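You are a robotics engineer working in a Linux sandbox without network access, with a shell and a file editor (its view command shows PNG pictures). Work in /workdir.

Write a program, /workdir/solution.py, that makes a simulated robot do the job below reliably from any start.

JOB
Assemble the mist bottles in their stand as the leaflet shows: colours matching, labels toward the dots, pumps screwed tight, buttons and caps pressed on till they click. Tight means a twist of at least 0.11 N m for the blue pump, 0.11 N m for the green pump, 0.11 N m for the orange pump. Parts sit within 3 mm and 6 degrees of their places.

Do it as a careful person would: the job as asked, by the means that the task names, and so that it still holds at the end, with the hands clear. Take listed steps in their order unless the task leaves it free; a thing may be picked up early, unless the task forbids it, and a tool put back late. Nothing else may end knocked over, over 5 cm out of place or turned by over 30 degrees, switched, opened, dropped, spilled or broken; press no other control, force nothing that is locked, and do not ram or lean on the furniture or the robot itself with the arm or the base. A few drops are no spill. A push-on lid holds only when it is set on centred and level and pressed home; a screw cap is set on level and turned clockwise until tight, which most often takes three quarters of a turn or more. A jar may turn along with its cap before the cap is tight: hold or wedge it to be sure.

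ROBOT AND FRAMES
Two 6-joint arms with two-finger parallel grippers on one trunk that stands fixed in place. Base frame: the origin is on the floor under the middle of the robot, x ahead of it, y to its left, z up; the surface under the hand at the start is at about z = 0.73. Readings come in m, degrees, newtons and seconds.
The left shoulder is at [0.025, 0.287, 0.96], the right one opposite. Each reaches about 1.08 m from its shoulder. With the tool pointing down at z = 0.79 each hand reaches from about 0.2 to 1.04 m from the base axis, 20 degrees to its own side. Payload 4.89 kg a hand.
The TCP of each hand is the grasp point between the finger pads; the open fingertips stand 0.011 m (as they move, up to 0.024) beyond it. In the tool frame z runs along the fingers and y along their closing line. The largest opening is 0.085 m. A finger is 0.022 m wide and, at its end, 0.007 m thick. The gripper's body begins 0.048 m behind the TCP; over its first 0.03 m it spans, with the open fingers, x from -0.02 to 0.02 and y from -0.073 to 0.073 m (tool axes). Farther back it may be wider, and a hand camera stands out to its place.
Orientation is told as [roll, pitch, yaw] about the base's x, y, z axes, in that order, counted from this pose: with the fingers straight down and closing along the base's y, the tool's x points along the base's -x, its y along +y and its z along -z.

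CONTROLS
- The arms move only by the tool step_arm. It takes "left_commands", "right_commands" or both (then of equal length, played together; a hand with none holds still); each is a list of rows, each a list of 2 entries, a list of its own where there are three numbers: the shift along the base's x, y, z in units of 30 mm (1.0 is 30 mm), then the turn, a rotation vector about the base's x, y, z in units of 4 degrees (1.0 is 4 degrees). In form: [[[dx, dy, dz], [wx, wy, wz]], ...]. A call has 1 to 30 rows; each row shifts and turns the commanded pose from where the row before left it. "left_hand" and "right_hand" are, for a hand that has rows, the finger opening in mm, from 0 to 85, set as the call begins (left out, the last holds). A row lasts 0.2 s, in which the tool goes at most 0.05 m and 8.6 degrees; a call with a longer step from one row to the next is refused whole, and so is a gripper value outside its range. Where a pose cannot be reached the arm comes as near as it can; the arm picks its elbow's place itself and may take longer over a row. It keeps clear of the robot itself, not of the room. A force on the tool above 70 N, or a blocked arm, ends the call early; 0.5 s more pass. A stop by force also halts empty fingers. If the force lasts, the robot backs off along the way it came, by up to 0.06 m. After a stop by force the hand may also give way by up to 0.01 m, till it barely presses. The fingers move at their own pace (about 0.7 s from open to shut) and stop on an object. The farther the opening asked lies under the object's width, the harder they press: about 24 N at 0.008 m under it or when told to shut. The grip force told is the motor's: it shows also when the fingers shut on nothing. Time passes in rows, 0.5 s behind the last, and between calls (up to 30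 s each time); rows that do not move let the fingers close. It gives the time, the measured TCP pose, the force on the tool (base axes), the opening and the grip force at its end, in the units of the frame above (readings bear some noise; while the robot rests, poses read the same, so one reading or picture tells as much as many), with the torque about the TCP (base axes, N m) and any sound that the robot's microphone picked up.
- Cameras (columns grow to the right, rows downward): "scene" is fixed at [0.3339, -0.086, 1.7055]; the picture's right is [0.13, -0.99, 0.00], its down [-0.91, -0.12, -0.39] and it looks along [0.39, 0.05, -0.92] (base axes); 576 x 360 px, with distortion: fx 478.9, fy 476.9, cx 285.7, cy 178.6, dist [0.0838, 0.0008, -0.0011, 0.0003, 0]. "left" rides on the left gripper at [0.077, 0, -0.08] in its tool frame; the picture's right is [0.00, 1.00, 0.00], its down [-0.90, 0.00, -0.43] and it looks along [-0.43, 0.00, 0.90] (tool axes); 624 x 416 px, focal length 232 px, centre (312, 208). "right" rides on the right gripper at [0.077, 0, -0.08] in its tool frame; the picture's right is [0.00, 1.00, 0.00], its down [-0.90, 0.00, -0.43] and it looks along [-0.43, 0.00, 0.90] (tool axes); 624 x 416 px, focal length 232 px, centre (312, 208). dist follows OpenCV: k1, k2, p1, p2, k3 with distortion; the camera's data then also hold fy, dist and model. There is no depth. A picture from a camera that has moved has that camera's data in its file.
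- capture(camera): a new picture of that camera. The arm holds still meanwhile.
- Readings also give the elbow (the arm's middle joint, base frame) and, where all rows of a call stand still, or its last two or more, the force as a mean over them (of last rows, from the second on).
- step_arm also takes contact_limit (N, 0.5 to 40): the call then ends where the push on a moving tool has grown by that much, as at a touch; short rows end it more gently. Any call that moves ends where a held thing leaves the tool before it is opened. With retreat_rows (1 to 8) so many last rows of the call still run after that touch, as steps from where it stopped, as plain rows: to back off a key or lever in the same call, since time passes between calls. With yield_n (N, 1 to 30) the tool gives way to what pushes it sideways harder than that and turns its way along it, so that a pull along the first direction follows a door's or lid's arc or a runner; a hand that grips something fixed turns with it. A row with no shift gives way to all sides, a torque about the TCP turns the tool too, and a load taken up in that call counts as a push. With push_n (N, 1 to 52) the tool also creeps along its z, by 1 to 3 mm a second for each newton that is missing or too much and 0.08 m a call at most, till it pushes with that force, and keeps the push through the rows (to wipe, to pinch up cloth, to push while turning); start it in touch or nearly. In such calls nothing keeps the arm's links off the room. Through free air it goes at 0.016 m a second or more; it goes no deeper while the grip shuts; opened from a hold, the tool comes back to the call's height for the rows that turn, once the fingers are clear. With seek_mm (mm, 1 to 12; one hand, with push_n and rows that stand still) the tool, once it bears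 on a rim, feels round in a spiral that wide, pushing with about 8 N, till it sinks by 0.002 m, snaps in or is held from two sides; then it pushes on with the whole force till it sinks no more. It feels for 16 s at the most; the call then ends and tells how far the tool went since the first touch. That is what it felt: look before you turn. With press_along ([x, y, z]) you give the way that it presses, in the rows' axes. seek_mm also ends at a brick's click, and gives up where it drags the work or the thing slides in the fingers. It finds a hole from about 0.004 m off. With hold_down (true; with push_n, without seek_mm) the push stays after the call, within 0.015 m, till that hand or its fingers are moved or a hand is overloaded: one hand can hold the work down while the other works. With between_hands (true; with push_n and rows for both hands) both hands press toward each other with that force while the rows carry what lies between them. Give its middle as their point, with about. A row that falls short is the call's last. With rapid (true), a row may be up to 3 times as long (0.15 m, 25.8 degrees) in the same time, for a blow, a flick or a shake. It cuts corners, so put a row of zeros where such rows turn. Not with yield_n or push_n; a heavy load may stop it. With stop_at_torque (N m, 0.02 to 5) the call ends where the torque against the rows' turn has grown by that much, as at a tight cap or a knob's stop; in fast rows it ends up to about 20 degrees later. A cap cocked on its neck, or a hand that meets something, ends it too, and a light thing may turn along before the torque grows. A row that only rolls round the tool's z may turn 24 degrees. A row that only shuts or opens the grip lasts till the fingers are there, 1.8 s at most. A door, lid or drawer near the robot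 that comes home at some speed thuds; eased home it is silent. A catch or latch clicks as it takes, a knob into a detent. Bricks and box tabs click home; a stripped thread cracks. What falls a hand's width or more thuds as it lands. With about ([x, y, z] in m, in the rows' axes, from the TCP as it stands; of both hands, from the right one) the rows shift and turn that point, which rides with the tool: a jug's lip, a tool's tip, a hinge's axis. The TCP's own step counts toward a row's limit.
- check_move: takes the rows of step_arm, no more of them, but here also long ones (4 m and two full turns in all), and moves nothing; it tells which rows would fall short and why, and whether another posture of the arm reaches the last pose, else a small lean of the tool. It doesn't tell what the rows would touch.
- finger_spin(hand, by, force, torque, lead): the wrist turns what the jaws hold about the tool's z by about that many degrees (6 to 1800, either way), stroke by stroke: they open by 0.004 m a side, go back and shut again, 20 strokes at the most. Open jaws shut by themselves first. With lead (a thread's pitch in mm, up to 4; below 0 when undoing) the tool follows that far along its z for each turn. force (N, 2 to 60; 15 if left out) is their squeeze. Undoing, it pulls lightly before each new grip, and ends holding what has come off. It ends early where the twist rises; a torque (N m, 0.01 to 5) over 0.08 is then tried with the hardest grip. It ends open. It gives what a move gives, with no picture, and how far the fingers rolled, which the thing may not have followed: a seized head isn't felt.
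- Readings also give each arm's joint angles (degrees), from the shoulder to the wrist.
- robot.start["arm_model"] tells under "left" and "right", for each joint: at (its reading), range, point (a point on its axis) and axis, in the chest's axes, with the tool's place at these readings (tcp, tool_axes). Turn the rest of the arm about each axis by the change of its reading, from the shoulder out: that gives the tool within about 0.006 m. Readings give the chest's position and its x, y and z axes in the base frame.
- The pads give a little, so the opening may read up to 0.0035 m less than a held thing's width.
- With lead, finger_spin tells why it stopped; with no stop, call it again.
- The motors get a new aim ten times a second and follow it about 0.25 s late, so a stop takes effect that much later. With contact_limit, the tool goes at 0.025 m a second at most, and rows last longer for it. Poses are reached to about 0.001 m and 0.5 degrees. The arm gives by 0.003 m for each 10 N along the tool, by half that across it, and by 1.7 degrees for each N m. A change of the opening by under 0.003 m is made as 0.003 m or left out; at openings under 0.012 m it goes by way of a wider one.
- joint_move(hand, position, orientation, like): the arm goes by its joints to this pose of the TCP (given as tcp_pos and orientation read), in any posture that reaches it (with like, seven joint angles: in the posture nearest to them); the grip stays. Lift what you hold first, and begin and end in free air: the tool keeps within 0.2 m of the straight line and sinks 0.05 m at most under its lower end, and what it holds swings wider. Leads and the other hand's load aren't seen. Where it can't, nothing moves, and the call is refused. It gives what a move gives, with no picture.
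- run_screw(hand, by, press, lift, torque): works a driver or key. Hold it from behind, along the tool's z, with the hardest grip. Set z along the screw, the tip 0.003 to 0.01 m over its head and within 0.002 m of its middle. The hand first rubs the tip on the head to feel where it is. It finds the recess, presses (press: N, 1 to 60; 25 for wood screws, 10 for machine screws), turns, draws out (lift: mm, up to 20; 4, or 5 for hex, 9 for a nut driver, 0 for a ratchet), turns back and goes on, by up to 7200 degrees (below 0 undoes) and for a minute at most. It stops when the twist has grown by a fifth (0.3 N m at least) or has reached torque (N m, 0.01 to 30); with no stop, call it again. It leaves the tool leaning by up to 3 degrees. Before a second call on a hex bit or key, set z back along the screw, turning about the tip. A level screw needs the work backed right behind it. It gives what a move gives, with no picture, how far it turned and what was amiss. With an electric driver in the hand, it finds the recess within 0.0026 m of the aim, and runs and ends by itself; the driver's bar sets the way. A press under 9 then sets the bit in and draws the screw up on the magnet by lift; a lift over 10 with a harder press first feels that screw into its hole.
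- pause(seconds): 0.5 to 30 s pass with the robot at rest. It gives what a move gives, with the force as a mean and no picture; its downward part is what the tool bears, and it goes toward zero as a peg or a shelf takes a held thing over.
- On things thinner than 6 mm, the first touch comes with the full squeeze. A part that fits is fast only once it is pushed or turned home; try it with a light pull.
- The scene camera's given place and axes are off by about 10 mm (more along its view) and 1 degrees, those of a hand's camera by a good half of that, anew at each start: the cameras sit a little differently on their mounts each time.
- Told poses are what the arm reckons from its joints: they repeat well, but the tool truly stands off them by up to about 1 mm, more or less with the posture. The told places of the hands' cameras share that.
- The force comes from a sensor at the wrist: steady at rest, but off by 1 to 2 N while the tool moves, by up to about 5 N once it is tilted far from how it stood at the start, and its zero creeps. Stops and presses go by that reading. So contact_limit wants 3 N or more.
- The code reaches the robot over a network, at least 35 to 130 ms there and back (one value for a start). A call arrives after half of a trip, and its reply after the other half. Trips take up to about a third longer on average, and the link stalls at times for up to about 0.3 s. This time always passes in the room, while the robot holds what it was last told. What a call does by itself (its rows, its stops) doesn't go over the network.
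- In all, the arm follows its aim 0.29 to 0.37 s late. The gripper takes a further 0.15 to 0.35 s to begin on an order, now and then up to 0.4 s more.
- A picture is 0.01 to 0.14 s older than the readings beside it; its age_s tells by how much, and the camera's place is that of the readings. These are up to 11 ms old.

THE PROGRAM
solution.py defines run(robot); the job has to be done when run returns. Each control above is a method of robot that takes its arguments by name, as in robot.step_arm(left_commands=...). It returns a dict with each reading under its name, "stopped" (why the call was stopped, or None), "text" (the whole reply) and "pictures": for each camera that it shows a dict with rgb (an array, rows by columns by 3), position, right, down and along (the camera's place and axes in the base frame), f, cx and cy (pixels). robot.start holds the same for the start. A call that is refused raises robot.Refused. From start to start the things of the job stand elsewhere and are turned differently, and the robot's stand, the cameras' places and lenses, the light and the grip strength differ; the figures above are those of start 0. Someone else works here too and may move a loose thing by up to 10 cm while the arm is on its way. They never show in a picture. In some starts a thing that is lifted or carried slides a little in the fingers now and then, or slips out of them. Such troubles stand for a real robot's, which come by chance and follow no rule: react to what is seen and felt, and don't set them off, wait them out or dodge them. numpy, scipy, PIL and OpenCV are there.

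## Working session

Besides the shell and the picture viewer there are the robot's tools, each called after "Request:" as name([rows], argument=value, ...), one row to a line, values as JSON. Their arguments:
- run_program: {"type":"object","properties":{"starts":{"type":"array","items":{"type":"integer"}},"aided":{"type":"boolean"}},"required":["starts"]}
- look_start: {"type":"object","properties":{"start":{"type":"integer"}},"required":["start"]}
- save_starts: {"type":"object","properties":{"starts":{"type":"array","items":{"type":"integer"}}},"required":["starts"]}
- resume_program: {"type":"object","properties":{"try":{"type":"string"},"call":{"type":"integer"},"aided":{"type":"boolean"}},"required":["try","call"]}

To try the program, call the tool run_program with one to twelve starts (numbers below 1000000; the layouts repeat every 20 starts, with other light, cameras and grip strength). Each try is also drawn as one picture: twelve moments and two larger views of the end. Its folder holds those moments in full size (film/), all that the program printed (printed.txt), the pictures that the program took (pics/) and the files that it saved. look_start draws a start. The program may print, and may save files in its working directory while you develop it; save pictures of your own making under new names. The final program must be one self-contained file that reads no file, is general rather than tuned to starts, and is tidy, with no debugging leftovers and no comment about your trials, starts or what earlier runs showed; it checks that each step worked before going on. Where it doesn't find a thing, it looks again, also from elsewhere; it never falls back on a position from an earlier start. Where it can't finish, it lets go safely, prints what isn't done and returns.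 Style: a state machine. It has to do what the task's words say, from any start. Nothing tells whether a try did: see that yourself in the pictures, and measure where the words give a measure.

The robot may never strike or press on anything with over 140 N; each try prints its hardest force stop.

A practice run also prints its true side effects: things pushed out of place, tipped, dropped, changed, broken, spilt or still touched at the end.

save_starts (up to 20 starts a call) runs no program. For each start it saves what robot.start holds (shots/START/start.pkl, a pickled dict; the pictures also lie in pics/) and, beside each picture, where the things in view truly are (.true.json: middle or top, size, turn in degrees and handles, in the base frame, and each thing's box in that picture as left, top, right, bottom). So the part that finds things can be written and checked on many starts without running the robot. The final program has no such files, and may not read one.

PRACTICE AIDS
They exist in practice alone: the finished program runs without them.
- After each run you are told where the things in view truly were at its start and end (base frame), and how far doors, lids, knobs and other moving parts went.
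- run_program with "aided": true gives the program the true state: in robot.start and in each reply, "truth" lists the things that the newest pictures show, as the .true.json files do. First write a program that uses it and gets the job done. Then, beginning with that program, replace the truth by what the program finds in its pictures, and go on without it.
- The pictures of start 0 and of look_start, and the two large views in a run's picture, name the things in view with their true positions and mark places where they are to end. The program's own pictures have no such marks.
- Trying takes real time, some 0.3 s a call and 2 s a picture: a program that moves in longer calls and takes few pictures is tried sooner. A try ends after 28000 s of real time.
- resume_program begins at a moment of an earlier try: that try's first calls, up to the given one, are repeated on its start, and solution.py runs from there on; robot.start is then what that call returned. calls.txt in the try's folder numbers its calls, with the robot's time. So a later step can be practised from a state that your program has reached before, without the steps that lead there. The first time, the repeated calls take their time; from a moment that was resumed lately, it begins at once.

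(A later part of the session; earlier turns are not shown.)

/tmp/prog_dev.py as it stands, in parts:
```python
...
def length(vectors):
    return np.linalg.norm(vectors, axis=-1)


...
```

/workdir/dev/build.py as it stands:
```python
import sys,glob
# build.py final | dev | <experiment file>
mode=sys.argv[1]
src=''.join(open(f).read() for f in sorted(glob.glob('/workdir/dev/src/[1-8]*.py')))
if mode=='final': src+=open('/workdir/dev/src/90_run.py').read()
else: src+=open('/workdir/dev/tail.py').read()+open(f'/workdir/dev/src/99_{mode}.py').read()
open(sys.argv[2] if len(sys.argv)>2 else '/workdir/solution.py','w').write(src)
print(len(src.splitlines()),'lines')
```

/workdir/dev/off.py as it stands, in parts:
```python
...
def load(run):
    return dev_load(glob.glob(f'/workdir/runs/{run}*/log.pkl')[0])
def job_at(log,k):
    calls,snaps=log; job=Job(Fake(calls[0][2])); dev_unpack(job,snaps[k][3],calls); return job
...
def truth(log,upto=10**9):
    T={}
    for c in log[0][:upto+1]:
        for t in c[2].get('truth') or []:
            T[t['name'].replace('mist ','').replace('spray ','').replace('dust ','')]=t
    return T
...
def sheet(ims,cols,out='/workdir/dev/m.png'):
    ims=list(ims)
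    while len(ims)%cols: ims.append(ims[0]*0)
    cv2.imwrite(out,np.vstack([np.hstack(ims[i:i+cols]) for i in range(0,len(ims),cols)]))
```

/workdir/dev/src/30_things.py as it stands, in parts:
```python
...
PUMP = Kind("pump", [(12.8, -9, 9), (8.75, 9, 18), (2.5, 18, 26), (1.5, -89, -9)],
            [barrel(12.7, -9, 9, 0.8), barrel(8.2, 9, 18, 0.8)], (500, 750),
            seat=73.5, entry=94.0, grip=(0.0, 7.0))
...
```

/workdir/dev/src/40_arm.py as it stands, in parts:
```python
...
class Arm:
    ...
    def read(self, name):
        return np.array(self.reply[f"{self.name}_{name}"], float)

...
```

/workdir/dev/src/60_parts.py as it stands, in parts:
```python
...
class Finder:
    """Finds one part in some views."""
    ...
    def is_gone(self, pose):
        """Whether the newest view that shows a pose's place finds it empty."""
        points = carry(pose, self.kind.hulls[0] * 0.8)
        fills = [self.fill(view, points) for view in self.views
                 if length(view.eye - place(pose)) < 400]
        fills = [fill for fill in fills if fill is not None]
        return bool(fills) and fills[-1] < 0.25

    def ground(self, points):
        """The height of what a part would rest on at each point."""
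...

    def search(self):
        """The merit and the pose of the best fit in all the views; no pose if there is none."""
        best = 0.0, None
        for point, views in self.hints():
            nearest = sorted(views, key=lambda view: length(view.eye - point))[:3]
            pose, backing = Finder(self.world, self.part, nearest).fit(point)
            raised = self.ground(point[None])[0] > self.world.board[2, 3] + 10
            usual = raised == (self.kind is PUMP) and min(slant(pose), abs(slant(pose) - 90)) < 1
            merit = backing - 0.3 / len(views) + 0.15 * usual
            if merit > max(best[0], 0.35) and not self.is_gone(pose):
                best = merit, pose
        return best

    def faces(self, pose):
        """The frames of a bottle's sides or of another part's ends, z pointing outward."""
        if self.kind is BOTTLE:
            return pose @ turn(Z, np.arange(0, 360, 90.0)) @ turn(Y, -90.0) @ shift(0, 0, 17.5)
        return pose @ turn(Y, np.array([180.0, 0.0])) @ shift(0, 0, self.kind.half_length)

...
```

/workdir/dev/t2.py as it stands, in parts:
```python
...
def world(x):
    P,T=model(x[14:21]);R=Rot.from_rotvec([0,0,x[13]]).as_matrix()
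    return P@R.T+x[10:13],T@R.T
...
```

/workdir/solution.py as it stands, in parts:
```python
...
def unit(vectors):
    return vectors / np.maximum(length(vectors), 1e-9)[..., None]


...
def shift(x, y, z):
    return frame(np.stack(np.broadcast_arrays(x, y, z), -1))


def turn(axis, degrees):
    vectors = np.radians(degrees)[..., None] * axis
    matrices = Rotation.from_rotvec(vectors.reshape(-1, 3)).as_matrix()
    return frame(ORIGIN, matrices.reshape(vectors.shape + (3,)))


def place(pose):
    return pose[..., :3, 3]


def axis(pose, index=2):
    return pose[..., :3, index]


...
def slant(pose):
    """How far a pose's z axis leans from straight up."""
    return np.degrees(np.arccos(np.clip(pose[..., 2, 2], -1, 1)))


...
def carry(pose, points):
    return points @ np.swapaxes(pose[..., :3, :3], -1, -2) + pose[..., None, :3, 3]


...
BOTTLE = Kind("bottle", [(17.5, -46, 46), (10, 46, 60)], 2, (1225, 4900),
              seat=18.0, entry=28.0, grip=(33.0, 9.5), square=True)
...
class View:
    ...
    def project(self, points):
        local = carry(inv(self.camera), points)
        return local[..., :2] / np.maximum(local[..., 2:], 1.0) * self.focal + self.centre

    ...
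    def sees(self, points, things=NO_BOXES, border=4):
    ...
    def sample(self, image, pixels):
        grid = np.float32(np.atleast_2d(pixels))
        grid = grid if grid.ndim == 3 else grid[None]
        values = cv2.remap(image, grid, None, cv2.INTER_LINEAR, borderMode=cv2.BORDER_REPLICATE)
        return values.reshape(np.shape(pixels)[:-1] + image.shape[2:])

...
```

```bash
        world, arm, part = self.world, self.arm, self.part
        part.attempts += 1
        width = 2 * PUMP.radius
        if arm.way_out is None:
            hold = inv(tool_pose(Z * (fingertip(width) - PUMP.grip[1])))
            above = shift(0, 0, APPROACH) @ world.seat(part) @ inv(hold)
            self.use(arm)
            self.go(above, width + PLAY, settle=2)
            self.follow_stand(self.snap())
            self.go(shift(0, 0, APPROACH) @ world.seat(part) @ inv(hold))
            arm.way_out = arm.aim
            if arm.feel(world.seat(part) @ inv(hold)) > 2.5:
                raise Setback(f"the fingers met something on their way to the {part.name}")
        helper = self.other(arm)
        self.brace(helper)
        rolled, tight = arm.screw(1080, torque=TIGHT_TORQUE)
        dev_note("screwed", rolled, tight, arm.reply["text"][:400])
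        if not tight:
            rolled, tight = arm.screw(360, torque=TIGHT_TORQUE)
        if not tight:
            raise Setback(f"the {part.name} does not get tight")
        part.done = True
        part.pose = world.seat(part)
        arm.set_jaws(width + PLAY)
        arm.way_out = arm.aim @ shift(0, 0, -APPROACH)
        arm.back_off()
        helper.back_off()
        self.views = []
        return State.CHOOSE

    def brace(self, helper):
        planner = self.planner(helper)
        for tool in planner.bracing_tools()[:10]:
            above = shift(0, 0, 12) @ tool
            outside = shift(0, 0, 25) @ tool @ shift(0, 0, -APPROACH)
            if planner.route(outside, BRACING_OPENING):
                self.go(outside, BRACING_OPENING, helper)
                helper.way_out = outside
                helper.move(above)
                left = helper.feel(shift(0, 0, -6) @ tool, step=2.5)
                dev_note("braced", left)
                if not 0 < left < 11:
                    raise Setback("the fingers do not meet the stand's top")
                helper.push(BRACING_FORCE, hold_down=True)
                return
        raise Setback("there is no room to hold the stand")

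    def inspect(self):
        """See from the front that the topmost parts sit right; take up again any that doesn't."""
        world = self.world
        self.use(self.arm)
        mounted = [part for part in world.parts if part.mounted]
        front = world.stand[:3, :3] @ unit(np.array([-0.85, 0, 0.5]))
        view = self.look_at(np.array([place(part.pose) for part in mounted]), (220, 270),
                            lambda ways: 12 * (1 - ways @ front), mounted)
        self.follow_stand(view)
        for part in mounted:
            if part.done and not part.inspected:
                finder = Finder(world, part, self.views[-1:])
                pose, backing = finder.follow(part.pose, rise=6.0)
                label = finder.mark(view, finder.faces(pose)[0]) if part.kind is BOTTLE else 1
                dev_note("inspect", part.name, place(pose - part.pose), backing, label)
                part.inspected = True
        return State.CHOOSE

    def recover(self):
        """Get the hands clear after a setback, and go on from what is then the case."""
        part = self.part
        if part:
            part.attempts += 1
        for arm in self.arms:
            if arm.load and arm.jaw_gap() < self.plan_made.width - 4.8:
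                arm.load, part.held, part.last_place = None, False, place(arm.measured())
                self.views = []
            if arm.way_out is not None and arm is self.arm and not arm.load:
                arm.set_jaws(self.plan_made.width + PLAY)
            arm.back_off()
        if self.arm.load:
            retry = self.plan_made.direct and part.attempts < MAX_ATTEMPTS
            return State.FIT if retry and (part.kind is PUMP or part.attempts % 3) else State.SET_DOWN
        return State.CHOOSE if self.world.slots else State.FIND_BOARD

    def finish(self):
        undone = [part.name for part in self.world.parts if not part.done]
        print("Not done: " + ", ".join(undone) if undone else "All three bottles are assembled.")
        if self.world.slots:
            for arm in (self.arm, self.other(self.arm)):
                self.park(arm)


''')
E
cat > src/99_dev.py <<'E'


def run(robot):
    job, state = dev_start(robot)
    while state:
        dev_state(job, state)
        try:
            state = getattr(job, state.name.lower())()
        except (Setback, robot.Refused) as setback:
            print(f"[{job.robot.n}] {state.name}: {setback}")
            dev_note("SETBACK", str(setback))
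            job.setbacks += 1
            state = State.RECOVER if job.setbacks < DEV.get('setbacks', 12) and state is not State.FINISH else None
        if state and DEV.get('stop') and DEV['stop'](job, state):
            dev_state(job, state)
            break
    print('t=%.0f real=%.0f cpu=%.0f calls=%d' % (job.robot.t, _tm.time() - _T0, _tm.process_time(), job.robot.n))
E
python - <<'E'
s=open('/workdir/dev/tail.py').read()
s=s.replace("return ('@view', x.call, job.arms.index(x.arm), x.fingers, x.screens)","return ('@view', x.call, job.arms.index(x.arm), NO_BOXES, x.screens)")
s=s.replace("cache[x[1]] = View(arm, p, x[4]); cache[x[1]].fingers = x[3]","cache[x[1]] = View(arm, p, NO_BOXES); cache[x[1]].screens = np.concatenate([x[3], x[4]])")
s=s.replace("""            if r.get('heard') or (r.get('stopped') and 'as much as was asked' not in r['stopped']): print('   [%d] %s heard=%s stopped=%s' % (s.n, name, r.get('heard'), r.get('stopped')))
""","""            s.last = r
            if r.get('heard') or (r.get('stopped') and 'as much as was asked' not in r['stopped']): dev_note('call', name, r.get('heard'), r.get('stopped'))
""")
s=s[:s.index('_T0 = _tm.time()')]+'''_T0 = _tm.time()
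DEV = {}
_REC = [None]


def dev_note(*a):
    r = _REC[0]
    if r is None:
        if DEV.get('echo'): print('     ', *[round(float(x), 2) if isinstance(x, (float, np.floating)) else x for x in a])
        return
    with open('notes.txt', 'a') as f:
        print('    [%d]' % r.n, *[round(float(x), 2) if isinstance(x, (float, np.floating)) else x for x in a], file=f)


def dev_truth(r):
    return {t['name'].replace('mist ', '').replace('spray ', '').replace('dust ', ''): t for t in r.get('truth') or []}


def dev_aim(job):
    T = dev_truth(job.arm.reply); p = job.part
    if p.name in T and 'bottle stand' in T:
        st = T['bottle stand']; S = frame(1000 * np.array(st['centre'])) @ turn(Z, st['yaw'] + 90.0)
        base = T.get(p.colour + ' ' + KINDS[KINDS.index(p.kind) - 1].name) if p.kind is not BOTTLE else None
        target = 1000 * np.array(base['centre']) if base else place(S @ shift(POCKET_X, job.world.slots[p.colour], 0))
        c = 1000 * np.array(T[p.name]['centre'])
        dev_note('TRUE aim error', (c - target)[:2], 'z err', c[2] - (job.arm.aim @ job.arm.hold @ shift(0, 0, {BOTTLE: 7, PUMP: -31.5}.get(p.kind, 0)))[2, 3], 'tilt', T[p.name]['tilt'], 'yaw', T[p.name]['yaw'], st['yaw'], 'stand err', (place(job.world.stand) - place(S) - 18 * Z))


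def dev_start(robot):
    rec = _REC[0] = Recorder(robot)
    job = Job(rec)
    if DEV.get('resume'):
        snap, pics, state = _pk.loads(_b64.b64decode(DEV['resume']))
        dev_unpack(job, snap, pics)
        for arm in job.arms: arm.reply = robot.start
        return job, State[state]
    return job, State.FIND_BOARD


def dev_state(job, state):
    r = job.robot
    r.put(('@state', state.name, r.n, dev_pack(job)))
    with open('notes.txt', 'a') as f:
        print('[%d] t=%.0f real=%.0f cpu=%.0f %s %s %s' % (r.n, r.t, _tm.time() - _T0, _tm.process_time(), state.name, job.part.name if job.part else '', job.arm.name), file=f)
'''
s=s.replace("import pickle as _pk, time as _tm","import pickle as _pk, time as _tm, base64 as _b64")
open('/workdir/dev/tail.py','w').write(s)
E
sed -i 's/plan.attitude is None/plan.direct/; s/t=pl.rest_tool(p,plan.hold,plan.width,plan.attitude)\[0\]/t=pl.resting_place(p,plan.hold,plan.width)@inv(plan.hold)/; s/;w.surveyed=True//; s/plan=pl.plan(p)/p.attempts+=1;pl.brush=np.clip(3.0*(p.attempts-1-n),0,9);plan=pl.plan(p)/; s/arm.load,arm.hold=p,plan.hold;p.pose=None/arm.load,arm.hold=p,plan.hold;p.pose=None;p.held=True/' t20.py
cat > t22.py <<'E'
from off import *
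import time
for run in sys.argv[1:]:
    log=load(run);T=truth(log);k=[i for i,s in enumerate(log[1]) if s[1]=='CHOOSE'][0];job=job_at(log,k);w=job.world
    for arm in job.arms:
        arm.mount=np.eye(4);st,b=calibrate(arm,[v for v in job.views if v.arm is arm][:7],w.stand)
        if arm is job.arms[0]: w.stand=st
        else: arm.offset=arm.offset+place(w.stand)-place(st)
    w.board[2,3]=w.stand[2,3]-36;w.board=fit_board(job.views,w.board,w.fixtures())[0]
    print(run,len(job.views),(place(w.board)-1000*np.array(T['bottle board']['centre']))[:2],heading(w.board))
    for p in w.parts: p.pose=None
    t0=time.time();job.review();print('%.1fs'%(time.time()-t0),[(p.name,None if p.pose is None else (round(float(length((place(p.pose)-1000*np.array(T[p.name]['centre']))[:2])),1),round(slant(p.pose)),T[p.name]['tilt'])) for p in w.parts])
E
(python t20.py 7 9 16 > /tmp/a.txt 2>&1 & python t22.py 011_start2 011_start9 011_start16 011_start4 > /tmp/b.txt 2>&1; wait); cat /tmp/a.txt /tmp/b.txt
```

```text
7 blue cap r 0.5s  NOPLAN
7 green cap r 0.3s  NOPLAN
7 blue cap r 2.8s  [t17 d3.0 x0.0 g3 rest t8 sl90 @[ -20. -280.]] [t30 d4.5 x-0.0 g15 rest t60 sl0 @[ -60. -280.]] [t0 d7.0 x0.0 g15 seat hd-165]
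7 green cap r 2.8s  [t15 d7.0 x0.0 g12 rest t15 sl90 @[-100. -280.]] [t38 d4.5 x-2.5 g15 rest t52 sl0 @[ -60. -280.]] [t0 d7.0 x0.0 g15 seat hd-165]
9 orange bottle l 3.4s  [t0 d9.5 x-19.8 g15 rest t0 sl90 @[-120.  180.]] [t30 d-0.4 x-17.1 g15 rest t60 sl0 @[-120.  180.]] [t0 d-23.5 x0.0 g15 seat hd90]
9 green button r 4.1s  [t8 d3.0 x-5.0 g15 rest t58 sl114 @[-120. -220.]] [t8 d3.0 x-5.0 g15 rest t59 sl24 @[-120. -220.]] [t0 d4.5 x0.0 g15 seat hd-165]
16 blue button r 4.9s  [t11 d4.5 x0.0 g15 rest t22 sl114 @[ -20. -280.]] [t8 d3.0 x-5.0 g15 rest t58 sl24 @[ -20. -280.]] [t0 d4.5 x0.0 g15 seat hd-165]
16 orange cap r 2.8s  [t21 d1.5 x2.5 g5 rest t15 sl90 @[-100. -260.]] [t37 d4.5 x-2.5 g15 rest t52 sl0 @[-100. -260.]] [t0 d7.0 x0.0 g15 seat hd-165]
011_start2 14 [-0.37  1.3 ] 0.051190391433839945
53.3s [('blue bottle', (2.3, 0, 0)), ('green bottle', (1.4, 0, 0)), ('orange bottle', (2.1, 0, 0)), ('blue pump', (0.3, 0, 0)), ('green pump', (0.8, 0, 0)), ('orange pump', (0.6, 0, 0)), ('blue button', (1.2, 0, 0)), ('green button', (1.2, 90, 90)), ('orange button', (1.2, 0, 0)), ('blue cap', (1.3, 90, 90)), ('green cap', (2.9, 90, 90)), ('orange cap', (2.2, 90, 90))]
011_start9 14 [ 0.6  -0.75] 0.016362355936993107
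37.2s [('blue bottle', (1.6, 0, 0)), ('green bottle', (0.7, 0, 0)), ('orange bottle', (7.4, 90, 90)), ('blue pump', (1.5, 0, 0)), ('green pump', (0.6, 0, 0)), ('orange pump', (0.8, 0, 0)), ('blue button', (1.0, 0, 0)), ('green button', (1.6, 90, 180)), ('orange button', (0.9, 0, 0)), ('blue cap', (1.0, 90, 90)), ('green cap', (1.4, 62, 62)), ('orange cap', (1.2, 90, 90))]
011_start16 25 [ 0.12 -0.83] -0.038323561271531977
39.3s [('blue bottle', (0.4, 0, 0)), ('green bottle', (0.6, 0, 0)), ('orange bottle', (0.8, 0, 0)), ('blue pump', (0.7, 0, 0)), ('green pump', (0.6, 0, 0)), ('orange pump', (0.2, 0, 0)), ('blue button', (0.6, 46, 135)), ('green button', (0.7, 0, 0)), ('orange button', (0.9, 0, 0)), ('blue cap', (0.9, 90, 90)), ('green cap', (1.2, 90, 90)), ('orange cap', (1.5, 90, 90))]
011_start4 24 [1.39 0.73] 0.0366054946091838
35.8s [('blue bottle', (1.3, 0, 0)), ('green bottle', (2.1, 0, 0)), ('orange bottle', (8.1, 90, 90)), ('blue pump', (1.5, 0, 0)), ('green pump', (1.4, 0, 0)), ('orange pump', (1.4, 0, 0)), ('blue button', (1.5, 0, 0)), ('green button', (1.8, 0, 0)), ('orange button', (1.4, 0, 0)), ('blue cap', (2.6, 90, 90)), ('green cap', (3.2, 0, 180)), ('orange cap', (4.1, 90, 90))]
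```

```bash
cd /workdir/dev; cat > ed.py <<'E'
def sub(p,pairs):
    p='/workdir/dev/'+p; s=open(p).read()
    for a,b in pairs:
        assert s.count(a)==1,(p,a,s.count(a))
        s=s.replace(a,b)
    open(p,'w').write(s)
def between(p,a,b):
    s=open('/workdir/dev/'+p).read(); i=s.index(a); return s[i:s.index(b,i)] if b else s[i:]
E
python - <<'E'
from ed import *
p='src/60_parts.py'
sub(p,[(between(p,'    def search','    def faces'),'''    def search(self):
        """The merit and the pose of the best fit in all the views; no pose if there is none."""
        best, hints = (0.0, None), self.hints()
        for fit, (point, views) in itertools.product((Finder.fit_at, Finder.fit_leaning), hints):
            leaning = fit is Finder.fit_leaning
            if leaning and (best[0] > 0.5 or len(views) < 2):
                continue
            nearest = sorted(views, key=lambda view: length(view.eye - point))[:3]
            pose, backing = fit(Finder(self.world, self.part, nearest), point)
            raised = self.ground(point[None])[0] > self.world.board[2, 3] + 10
            merit = backing - 0.3 / len(views) + 0.15 * (raised == (self.kind is PUMP) and not leaning)
            if merit > max(best[0], 0.35) and not self.is_gone(pose):
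                best = merit, pose
        return best

''')])
E
python t22.py 011_start9 011_start16; python build.py dev
```

```text
011_start9 14 [ 0.6  -0.75] 0.016362355936993107
16.8s [('blue bottle', (1.6, 0, 0)), ('green bottle', (0.7, 0, 0)), ('orange bottle', (7.4, 90, 90)), ('blue pump', (1.5, 0, 0)), ('green pump', (0.6, 0, 0)), ('orange pump', (0.8, 0, 0)), ('blue button', (1.0, 0, 0)), ('green button', (1.6, 90, 180)), ('orange button', (0.9, 0, 0)), ('blue cap', (1.0, 90, 90)), ('green cap', (1.4, 62, 62)), ('orange cap', (1.2, 90, 90))]
011_start16 25 [ 0.12 -0.83] -0.038323561271531977
18.8s [('blue bottle', (0.4, 0, 0)), ('green bottle', (0.6, 0, 0)), ('orange bottle', (0.8, 0, 0)), ('blue pump', (0.7, 0, 0)), ('green pump', (0.6, 0, 0)), ('orange pump', (0.2, 0, 0)), ('blue button', (1.8, 90, 135)), ('green button', (0.7, 0, 0)), ('orange button', (0.9, 0, 0)), ('blue cap', (0.9, 90, 90)), ('green cap', (1.2, 90, 90)), ('orange cap', (1.5, 90, 90))]
1907 lines
```

Request:
run_program(starts=[0], aided=true)

```text
start 0: the program crashed; ended at 611 s after 188 calls; force stops 0; side effects: none; picture: runs/012_start0/film.png
truly, at the start (base frame, m): blue mist bottle middle [0.744, 0.267, 0.795], turned 159.0 degrees; green mist bottle middle [0.85, 0.142, 0.795], turned -95.0 degrees; orange mist bottle middle [0.826, 0.228, 0.795], turned -68.0 degrees; blue pump middle [0.8, -0.28, 0.807], turned -90.0 degrees; blue spray button middle [0.595, -0.036, 0.749], turned 77.0 degrees; blue dust cap middle [0.56, -0.362, 0.741], turned -92.0 degrees; green pump middle [0.8, -0.17, 0.807], turned -90.0 degrees; green spray button middle [0.873, -0.325, 0.749], turned -97.0 degrees; green dust cap middle [0.585, -0.255, 0.753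], turned 88.0 degrees; orange pump middle [0.8, -0.225, 0.807], turned -90.0 degrees; orange spray button middle [0.635, -0.288, 0.749], turned -135.0 degrees; orange dust cap middle [0.728, -0.289, 0.753], turned 173.0 degrees; bottle stand middle [0.669, 0.0, 0.76], turned -90.0 degrees; mist bottle board middle [0.715, 0.0, 0.78], turned -90.0 degrees
truly, at the end (base frame, m): blue mist bottle middle [0.674, 0.063, 0.803], turned -91.0 degrees; green mist bottle middle [0.674, 0.001, 0.803], turned -88.0 degrees; orange mist bottle middle [0.675, -0.061, 0.803], turned -88.0 degrees; blue pump middle [0.674, 0.063, 0.82], turned -84.0 degrees; blue spray button middle [0.595, -0.036, 0.749], turned 77.0 degrees; blue dust cap middle [0.56, -0.362, 0.741], turned -92.0 degrees; green pump middle [0.674, 0.001, 0.82], turned -119.0 degrees; green spray button middle [0.873, -0.325, 0.749], turned -97.0 degrees; green dust cap middle [0.583, -0.255, 0.753], turned 176.0 degrees; orange pump middle [0.675, -0.061, 0.82], turned -136.0 degrees; orange spray button middle [0.635, -0.288, 0.749], turned -135.0 degrees; orange dust cap middle [0.728, -0.292, 0.753], turned -96.0 degrees; bottle stand middle [0.668, 0.001, 0.76], turned -90.0 degrees; mist bottle board middle [0.715, 0.0, 0.78], turned -90.0 degrees; mist bottle leaflet middle [0.983, 0.0, 0.863], turned -90.0 degrees
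Traceback (most recent call last):
  File "solution.py", line 1898, in run
    state = getattr(job, state.name.lower())()
  File "solution.py", line 1538, in look
    unseen = Finder(world, part, self.close_views).orient(part.pose)[2]
             ~~~~~~~~~~~~~~~~~~~~~~~~~~~~~~~~~~~~~~~~~~~~^^^^^^^^^^^
  File "solution.py", line 991, in orient
    best, second = np.argsort(-marks.sum(0))[:2]
    ^^^^^^^^^^^^
ValueError: not enough values to unpack (expected 2, got 1)
```

```bash
cd /workdir; cut -c1-330 runs/012_start0/notes.txt
```

```text
[0] t=0 real=0 cpu=1 FIND_BOARD  left
[4] t=5 real=9 cpu=5 CALIBRATE  left
    [15] calibrated 6 0.71 [669.41  -0.28 778.  ] -0.04 [ 0.75 -0.33  1.31]
    [28] calibrated 7 0.87 [667.79   0.36 777.3 ] -0.01 [-6.1  -0.65 -4.02]
[28] t=59 real=84 cpu=22 SURVEY  right
[28] t=59 real=84 cpu=22 CHOOSE  right
[28] t=59 real=84 cpu=22 LOOK blue bottle right
    [31] look [745.19 266.69 787.73] 0.0 0.71 0.0
[31] t=84 real=104 cpu=23 LOOK blue bottle left
    [33] look [745.07 266.65 787.62] 0.0 0.67 0.61
[33] t=91 real=115 cpu=25 LOOK blue bottle left
    [35] look [744.83 266.67 787.6 ] 0.0 0.59 1.64
[35] t=96 real=123 cpu=27 PLAN blue bottle left
[35] t=96 real=123 cpu=28 PICK blue bottle left
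    [38] before [-0.52  0.04  0.  ] 1.57 0.58
    [42] load [-0.76 -0.    1.67] 0.34 0.5 0.57
[43] t=108 real=138 cpu=28 FIT blue bottle left
    [45] load [0.16 0.   0.44] 0.46 0.51 0.57
    [46] TRUE aim error [-1.  1.] z err -0.27 tilt 0 yaw -91.0 -90.0 stand err [ 0.15 -0.    0.27]
    [47] lowered 0.0 [ 0.6 -0.2  2.6] False
[49] t=122 real=159 cpu=28 CHOOSE blue bottle left
[49] t=122 real=159 cpu=28 LOOK green bottle left
    [51] look [851.53 141.81 786.36] 0.0 0.71 1.0
[51] t=125 real=163 cpu=29 LOOK green bottle left
    [53] look [851.04 141.64 786.85] 0.0 0.6 0.57
[53] t=132 real=172 cpu=31 LOOK green bottle left
    [55] look [850.67 141.9  787.  ] 0.0 0.62 0.4
[55] t=136 real=178 cpu=32 LOOK green bottle left
    [57] look [850.66 141.95 786.92] 0.0 0.6 0.72
[57] t=144 real=188 cpu=34 PLAN green bottle left
[57] t=144 real=188 cpu=34 PICK green bottle left
    [60] before [-0.07  0.07  0.  ] 0.26 0.75
    [64] load [-0.14 -0.   -0.67] 0.42 0.59 0.69
[65] t=156 real=203 cpu=35 FIT green bottle left
    [67] load [-0.25 -0.    0.42] 0.9 0.5 0.55
    [68] TRUE aim error [0. 0.] z err 1.52 tilt 1 yaw -90.0 -90.0 stand err [0.34 0.13 0.48]
    [69] lowered 0.0 [0.2 0.  1.4] False
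[71] t=169 real=220 cpu=35 CHOOSE green bottle left
[71] t=169 real=220 cpu=35 LOOK orange bottle left
    [73] look [826.99 228.02 787.43] 0.0 0.61 0.93
[73] t=172 real=225 cpu=36 LOOK orange bottle left
    [75] look [826.   227.84 786.41] 0.0 0.53 0.28
[75] t=178 real=233 cpu=37 LOOK orange bottle left
    [77] look [825.8  228.   786.52] 0.0 0.6 0.28
[77] t=183 real=241 cpu=39 LOOK orange bottle left
    [79] look [826.14 227.97 787.32] 0.0 0.62 0.49
[79] t=187 real=248 cpu=41 PLAN orange bottle left
[79] t=187 real=249 cpu=42 PICK orange bottle left
    [82] before [ 0.31 -0.66  0.  ] 0.06 0.62
    [86] load [-0.59  0.    1.01] 0.56 0.69 0.73
[87] t=204 real=271 cpu=42 FIT orange bottle left
    [89] load [-1.21  0.    2.07] 0.09 0.4 0.57
    [90] TRUE aim error [-1.  2.] z err 2.7 tilt 0 yaw -90.0 -90.0 stand err [0.45 0.16 0.3 ]
    [92] lowered 0.0 [0.4 0.3 0.8] False
[94] t=218 real=300 cpu=42 CHOOSE orange bottle left
[94] t=218 real=300 cpu=42 INSPECT orange bottle left
    [96] inspect blue bottle [ 1.07  0.93 -1.2 ] 0.65 1.0
    [96] inspect green bottle [ 1.57 -0.59 -1.42] 0.69 1.0
    [96] inspect orange bottle [ 0.98 -0.06 -1.51] 0.63 1.0
[96] t=222 real=306 cpu=43 CHOOSE orange bottle left
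[96] t=222 real=306 cpu=43 LOOK green pump left
    [99] look [ 800.74 -169.86  838.05] 0.0 0.68 inf
[99] t=231 real=316 cpu=44 LOOK green pump right
    [101] look [ 800.73 -170.03  838.16] 0.0 0.57 inf
[101] t=236 real=324 cpu=45 PLAN green pump right
[101] t=236 real=324 cpu=45 PICK green pump right
    [103] before [-0.34  0.39  0.  ] 0.0 0.61
    [107] load [ 1.17 -0.   -2.01] 3.22 0.55 0.71
[108] t=248 real=342 cpu=45 FIT green pump right
    [110] load [ 0.31  0.   -0.42] 1.28 0.65 0.64
    [111] TRUE aim error [-2.  0.] z err -1.92 tilt 3 yaw -121.0 -90.0 stand err [ 0.01  0.   -0.08]
    [114] lowered 2.98 [0.4 0.1 0.8] False
[116] t=264 real=373 cpu=46 CHOOSE green pump right
[116] t=264 real=373 cpu=46 LOOK orange pump right
    [118] look [ 800.27 -224.77  838.23] 0.0 0.73 inf
[118] t=268 real=378 cpu=47 LOOK orange pump right
    [120] look [ 800.91 -224.78  837.74] 0.0 0.55 inf
[120] t=272 real=384 cpu=48 PLAN orange pump right
[120] t=272 real=385 cpu=48 PICK orange pump right
    [122] before [-0.53  0.36  0.  ] 0.0 0.59
    [126] load [ 0.33  0.   -1.29] 2.24 0.53 0.65
[127] t=285 real=403 cpu=48 FIT orange pump right
    [129] load [ 0.66 -0.   -1.38] 3.18 0.6 0.64
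    [130] TRUE aim error [0. 0.] z err 1.83 tilt 0 yaw -138.0 -90.0 stand err [ 0.65 -0.01  0.17]
    [132] lowered 0.0 [0.  0.  2.1] False
[132] t=298 real=424 cpu=49 SCREW orange pump right
    [136] braced 5.45
    [138] call finger_spin None the twist at the wrist rose to the torque asked for
    [138] screwed 744.0 True time: 372.8
left_tcp_pos: [0.6225, 0.0639, 0.8004]
left_orientation: [0.0, -55.7, 0.2]
left_contact_force: [-1.6, 0.3, 15.9]
left_mean force: [-1.61, 0.51, 15.94]
left_still pressing with: 15
left_torque: [0.01, -0.2, -0.01]
left_opening: 0.0204
left_grasp_force: 0.0
left_joint angles: [29.3, 49.6, 0.0, 114.8, 216.4, 113.9, 17.6]
left_elbow: [0.3391, 0.2559, 1.2361]
right_tcp_pos: [0.6737, -0.0606
[141] t=377 real=650 cpu=53 CHOOSE orange pump right
[141] t=377 real=650 cpu=53 INSPECT orange pump right
    [144] inspect orange pump [ 0.79 -0.23  0.02] 0.69 1
[144] t=383 real=657 cpu=53 CHOOSE orange pump right
[144] t=383 real=657 cpu=53 LOOK blue pump right
    [146] look [ 801.04 -279.88  838.07] 0.0 0.72 inf
[146] t=387 real=663 cpu=54 LOOK blue pump right
    [148] look [ 800.59 -279.86  838.32] 0.0 0.75 inf
[148] t=393 real=671 cpu=55 PLAN blue pump right
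[148] t=393 real=672 cpu=56 PICK blue pump right
    [150] before [ 0.15 -0.18  0.  ] 0.0 0.8
    [154] load [ 1.43  0.   -0.97] 1.3 0.53 0.58
[155] t=405 real=689 cpu=56 FIT blue pump right
    [157] load [ 0.65 -0.   -0.9 ] 1.94 0.49 0.51
    [158] TRUE aim error [-1. -1.] z err 0.93 tilt 0 yaw -82.0 -90.0 stand err [ 0.48 -0.03  0.07]
    [160] lowered 0.0 [ 0.  -0.2  1.9] False
[160] t=420 real=714 cpu=56 SCREW blue pump right
    [164] braced 5.85
    [166] call finger_spin None the twist at the wrist rose to the torque asked for
    [166] screwed 708.0 True time: 501.1
left_tcp_pos: [0.6219, -0.06, 0.8006]
left_orientation: [0.0, -55.7, 0.3]
left_contact_force: [-1.4, 1.3, 15.9]
left_mean force: [-1.33, 1.2, 15.64]
left_still pressing with: 15
left_torque: [-0.02, -0.11, -0.09]
left_opening: 0.0204
left_grasp_force: 0.1
left_joint angles: [40.2, 53.7, 0.0, 99.4, 201.1, 122.4, 25.6]
left_elbow: [0.317, 0.1938, 1.2121]
right_tcp_pos: [0.6738, 0.0633, 0
[169] t=505 real=940 cpu=60 CHOOSE blue pump right
[169] t=505 real=940 cpu=60 INSPECT blue pump right
    [172] inspect blue pump [ 0.46  0.32 -0.56] 0.72 1
[172] t=511 real=947 cpu=60 CHOOSE blue pump right
[172] t=511 real=947 cpu=60 SCREW green pump right
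    [180] braced 5.74
    [182] call finger_spin None the twist at the wrist rose to the torque asked for
    [182] screwed 718.0 True time: 601.0
left_tcp_pos: [0.6228, 0.0778, 0.8006]
left_orientation: [0.2, -55.7, 0.1]
left_contact_force: [-1.6, 0.6, 14.1]
left_mean force: [-1.64, 0.72, 14.01]
left_still pressing with: 15
left_torque: [-0.06, -0.12, 0.0]
left_opening: 0.0204
left_grasp_force: 0.0
left_joint angles: [27.9, 49.3, 0.0, 116.2, 217.8, 113.0, 16.7]
left_elbow: [0.341, 0.2629, 1.2371]
right_tcp_pos: [0.6729, 0.0009, 
[185] t=605 real=1162 cpu=64 CHOOSE green pump right
[185] t=605 real=1162 cpu=64 INSPECT green pump right
    [188] inspect green pump [ 0.61 -0.03 -0.33] 0.76 1
[188] t=611 real=1168 cpu=65 CHOOSE green pump right
[188] t=611 real=1168 cpu=65 LOOK blue button right
```

View /workdir/runs/012_start0/film.png

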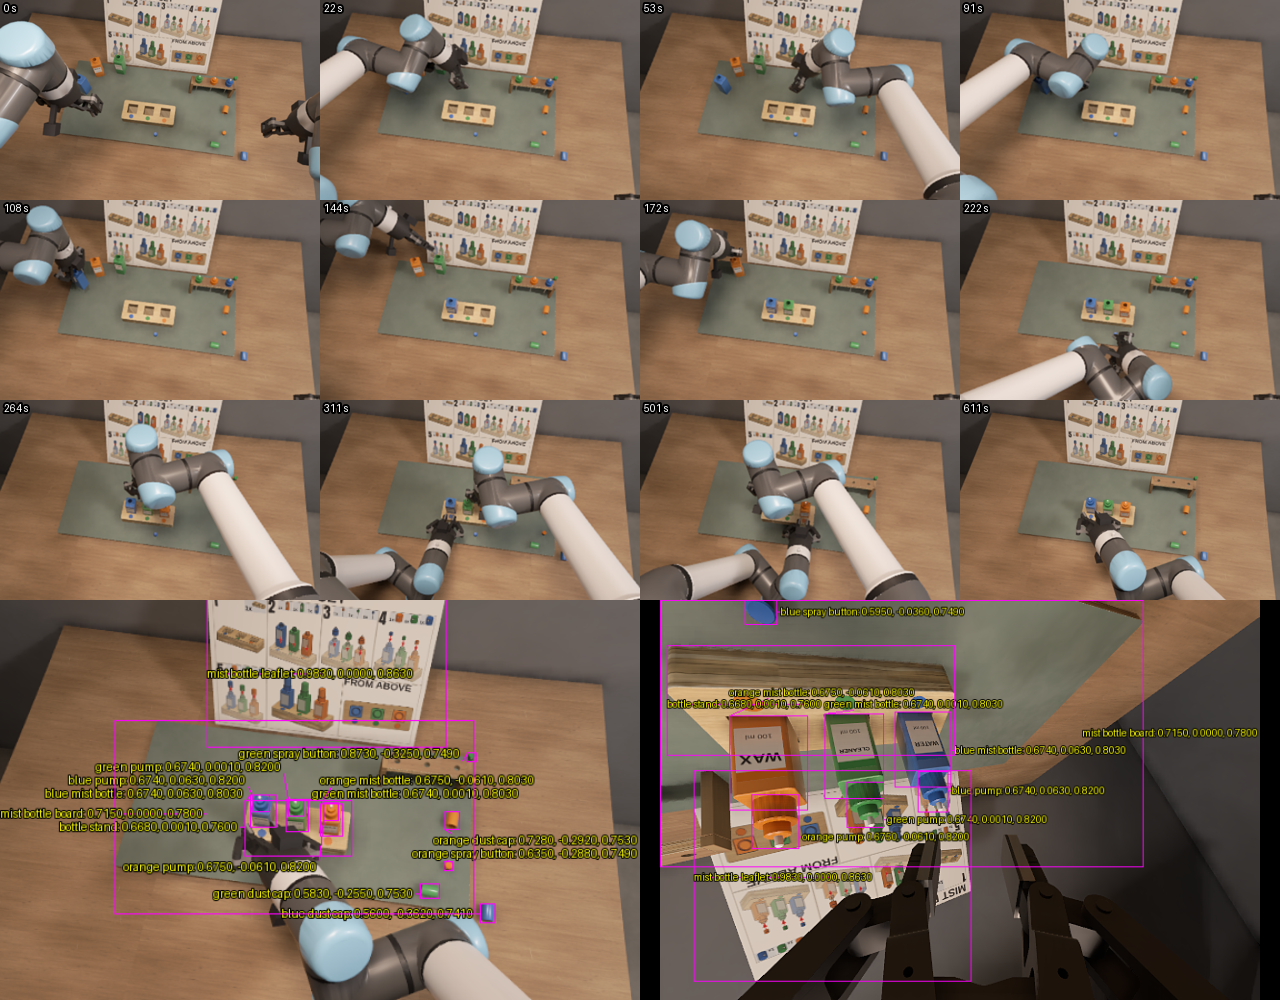

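```bash
cd /workdir; for d in runs/011_*; do echo $d $(stat -c %y $d/solution.py | cut -c12-19) $(ls -l --time-style=full-iso $d/pics | sed -n '2p;$p' | awk '{print $7}' | cut -c1-8) $(stat -c %y $d/film.png | cut -c12-19) $(tail -1 $d/printed.txt); done; cd dev; cat > t23.py <<'E'
from off import *
ims=[]
for run in sys.argv[1:]:
    log=load(run);T=truth(log,30)
    seen=set()
    for k,s in enumerate(log[1]):
        if s[1] not in('LOOK','PLAN'): continue
        job=job_at(log,k);p=job.part
        if p.kind is not BOTTLE or not job.close_views or T[p.name]['tilt']>5 or slant(p.pose)>5 or (s[1]=='LOOK' and run>'012'): continue
        f=Finder(job.world,p,job.close_views)
        lab=turn(Z,T[p.name]['yaw'])[:3,:3]@-Y
        for v in job.close_views:
            for face in f.faces(p.pose):
                inside, outside = (carry(face,place(shift(*np.mgrid[low:low + 19:3, -9:10:3], 0)).reshape(-1, 3)) for low in (7, -28))
                c=axis(face)@unit(v.eye-place(face))
                if c<.15 or v.sees(inside,f.things).mean()<.6: continue
                a,b=(np.median(v.sample(v.tone,v.project(x))**2,0) for x in(inside,outside))
                sat=lambda c:np.log((c.max()+4)/(c.min()+4))
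                isl=axis(face)@lab>.7
                txt='%s c%.2f s%.2f/%.2f m%.1f'%('L' if isl else '-',c,sat(a),sat(b),(a.min()+4)/(b.min()+4))
                g=carry(face,place(shift(*np.mgrid[46:-46:-.75,-20:20:.75],0)).reshape(-1,3)).reshape(123,54,3)
                im=cv2.resize(np.uint8(v.sample(v.tone,v.project(g))**2)[...,::-1],(108,246))
                for i,t in enumerate(txt.split()): cv2.putText(im,t,(2,190+14*i),0,.4,(0,255,255),1)
                ims.append((not isl,im))
ims.sort(key=lambda x:x[0]);print(len(ims))
sheet([i for _,i in ims][:68],17)
E
python t23.py 012 011_start2 011_start9 011_start16 011_start4
```

```text
runs/011_start16 01:15:17 00:00:00 00:00:00 00:00:00 [117] t=308 real=312 cpu=68 LOOK orange bottle left
runs/011_start2 01:15:17 00:00:00 00:00:00 00:00:00 [95] t=241 real=242 cpu=46 LOOK blue bottle left
runs/011_start4 01:15:17 00:00:00 00:00:00 00:00:00 [102] t=277 real=292 cpu=77 LOOK blue bottle left
runs/011_start9 01:15:17 00:00:00 00:00:00 00:00:00 [92] t=232 real=237 cpu=54 LOOK blue bottle left
82
```

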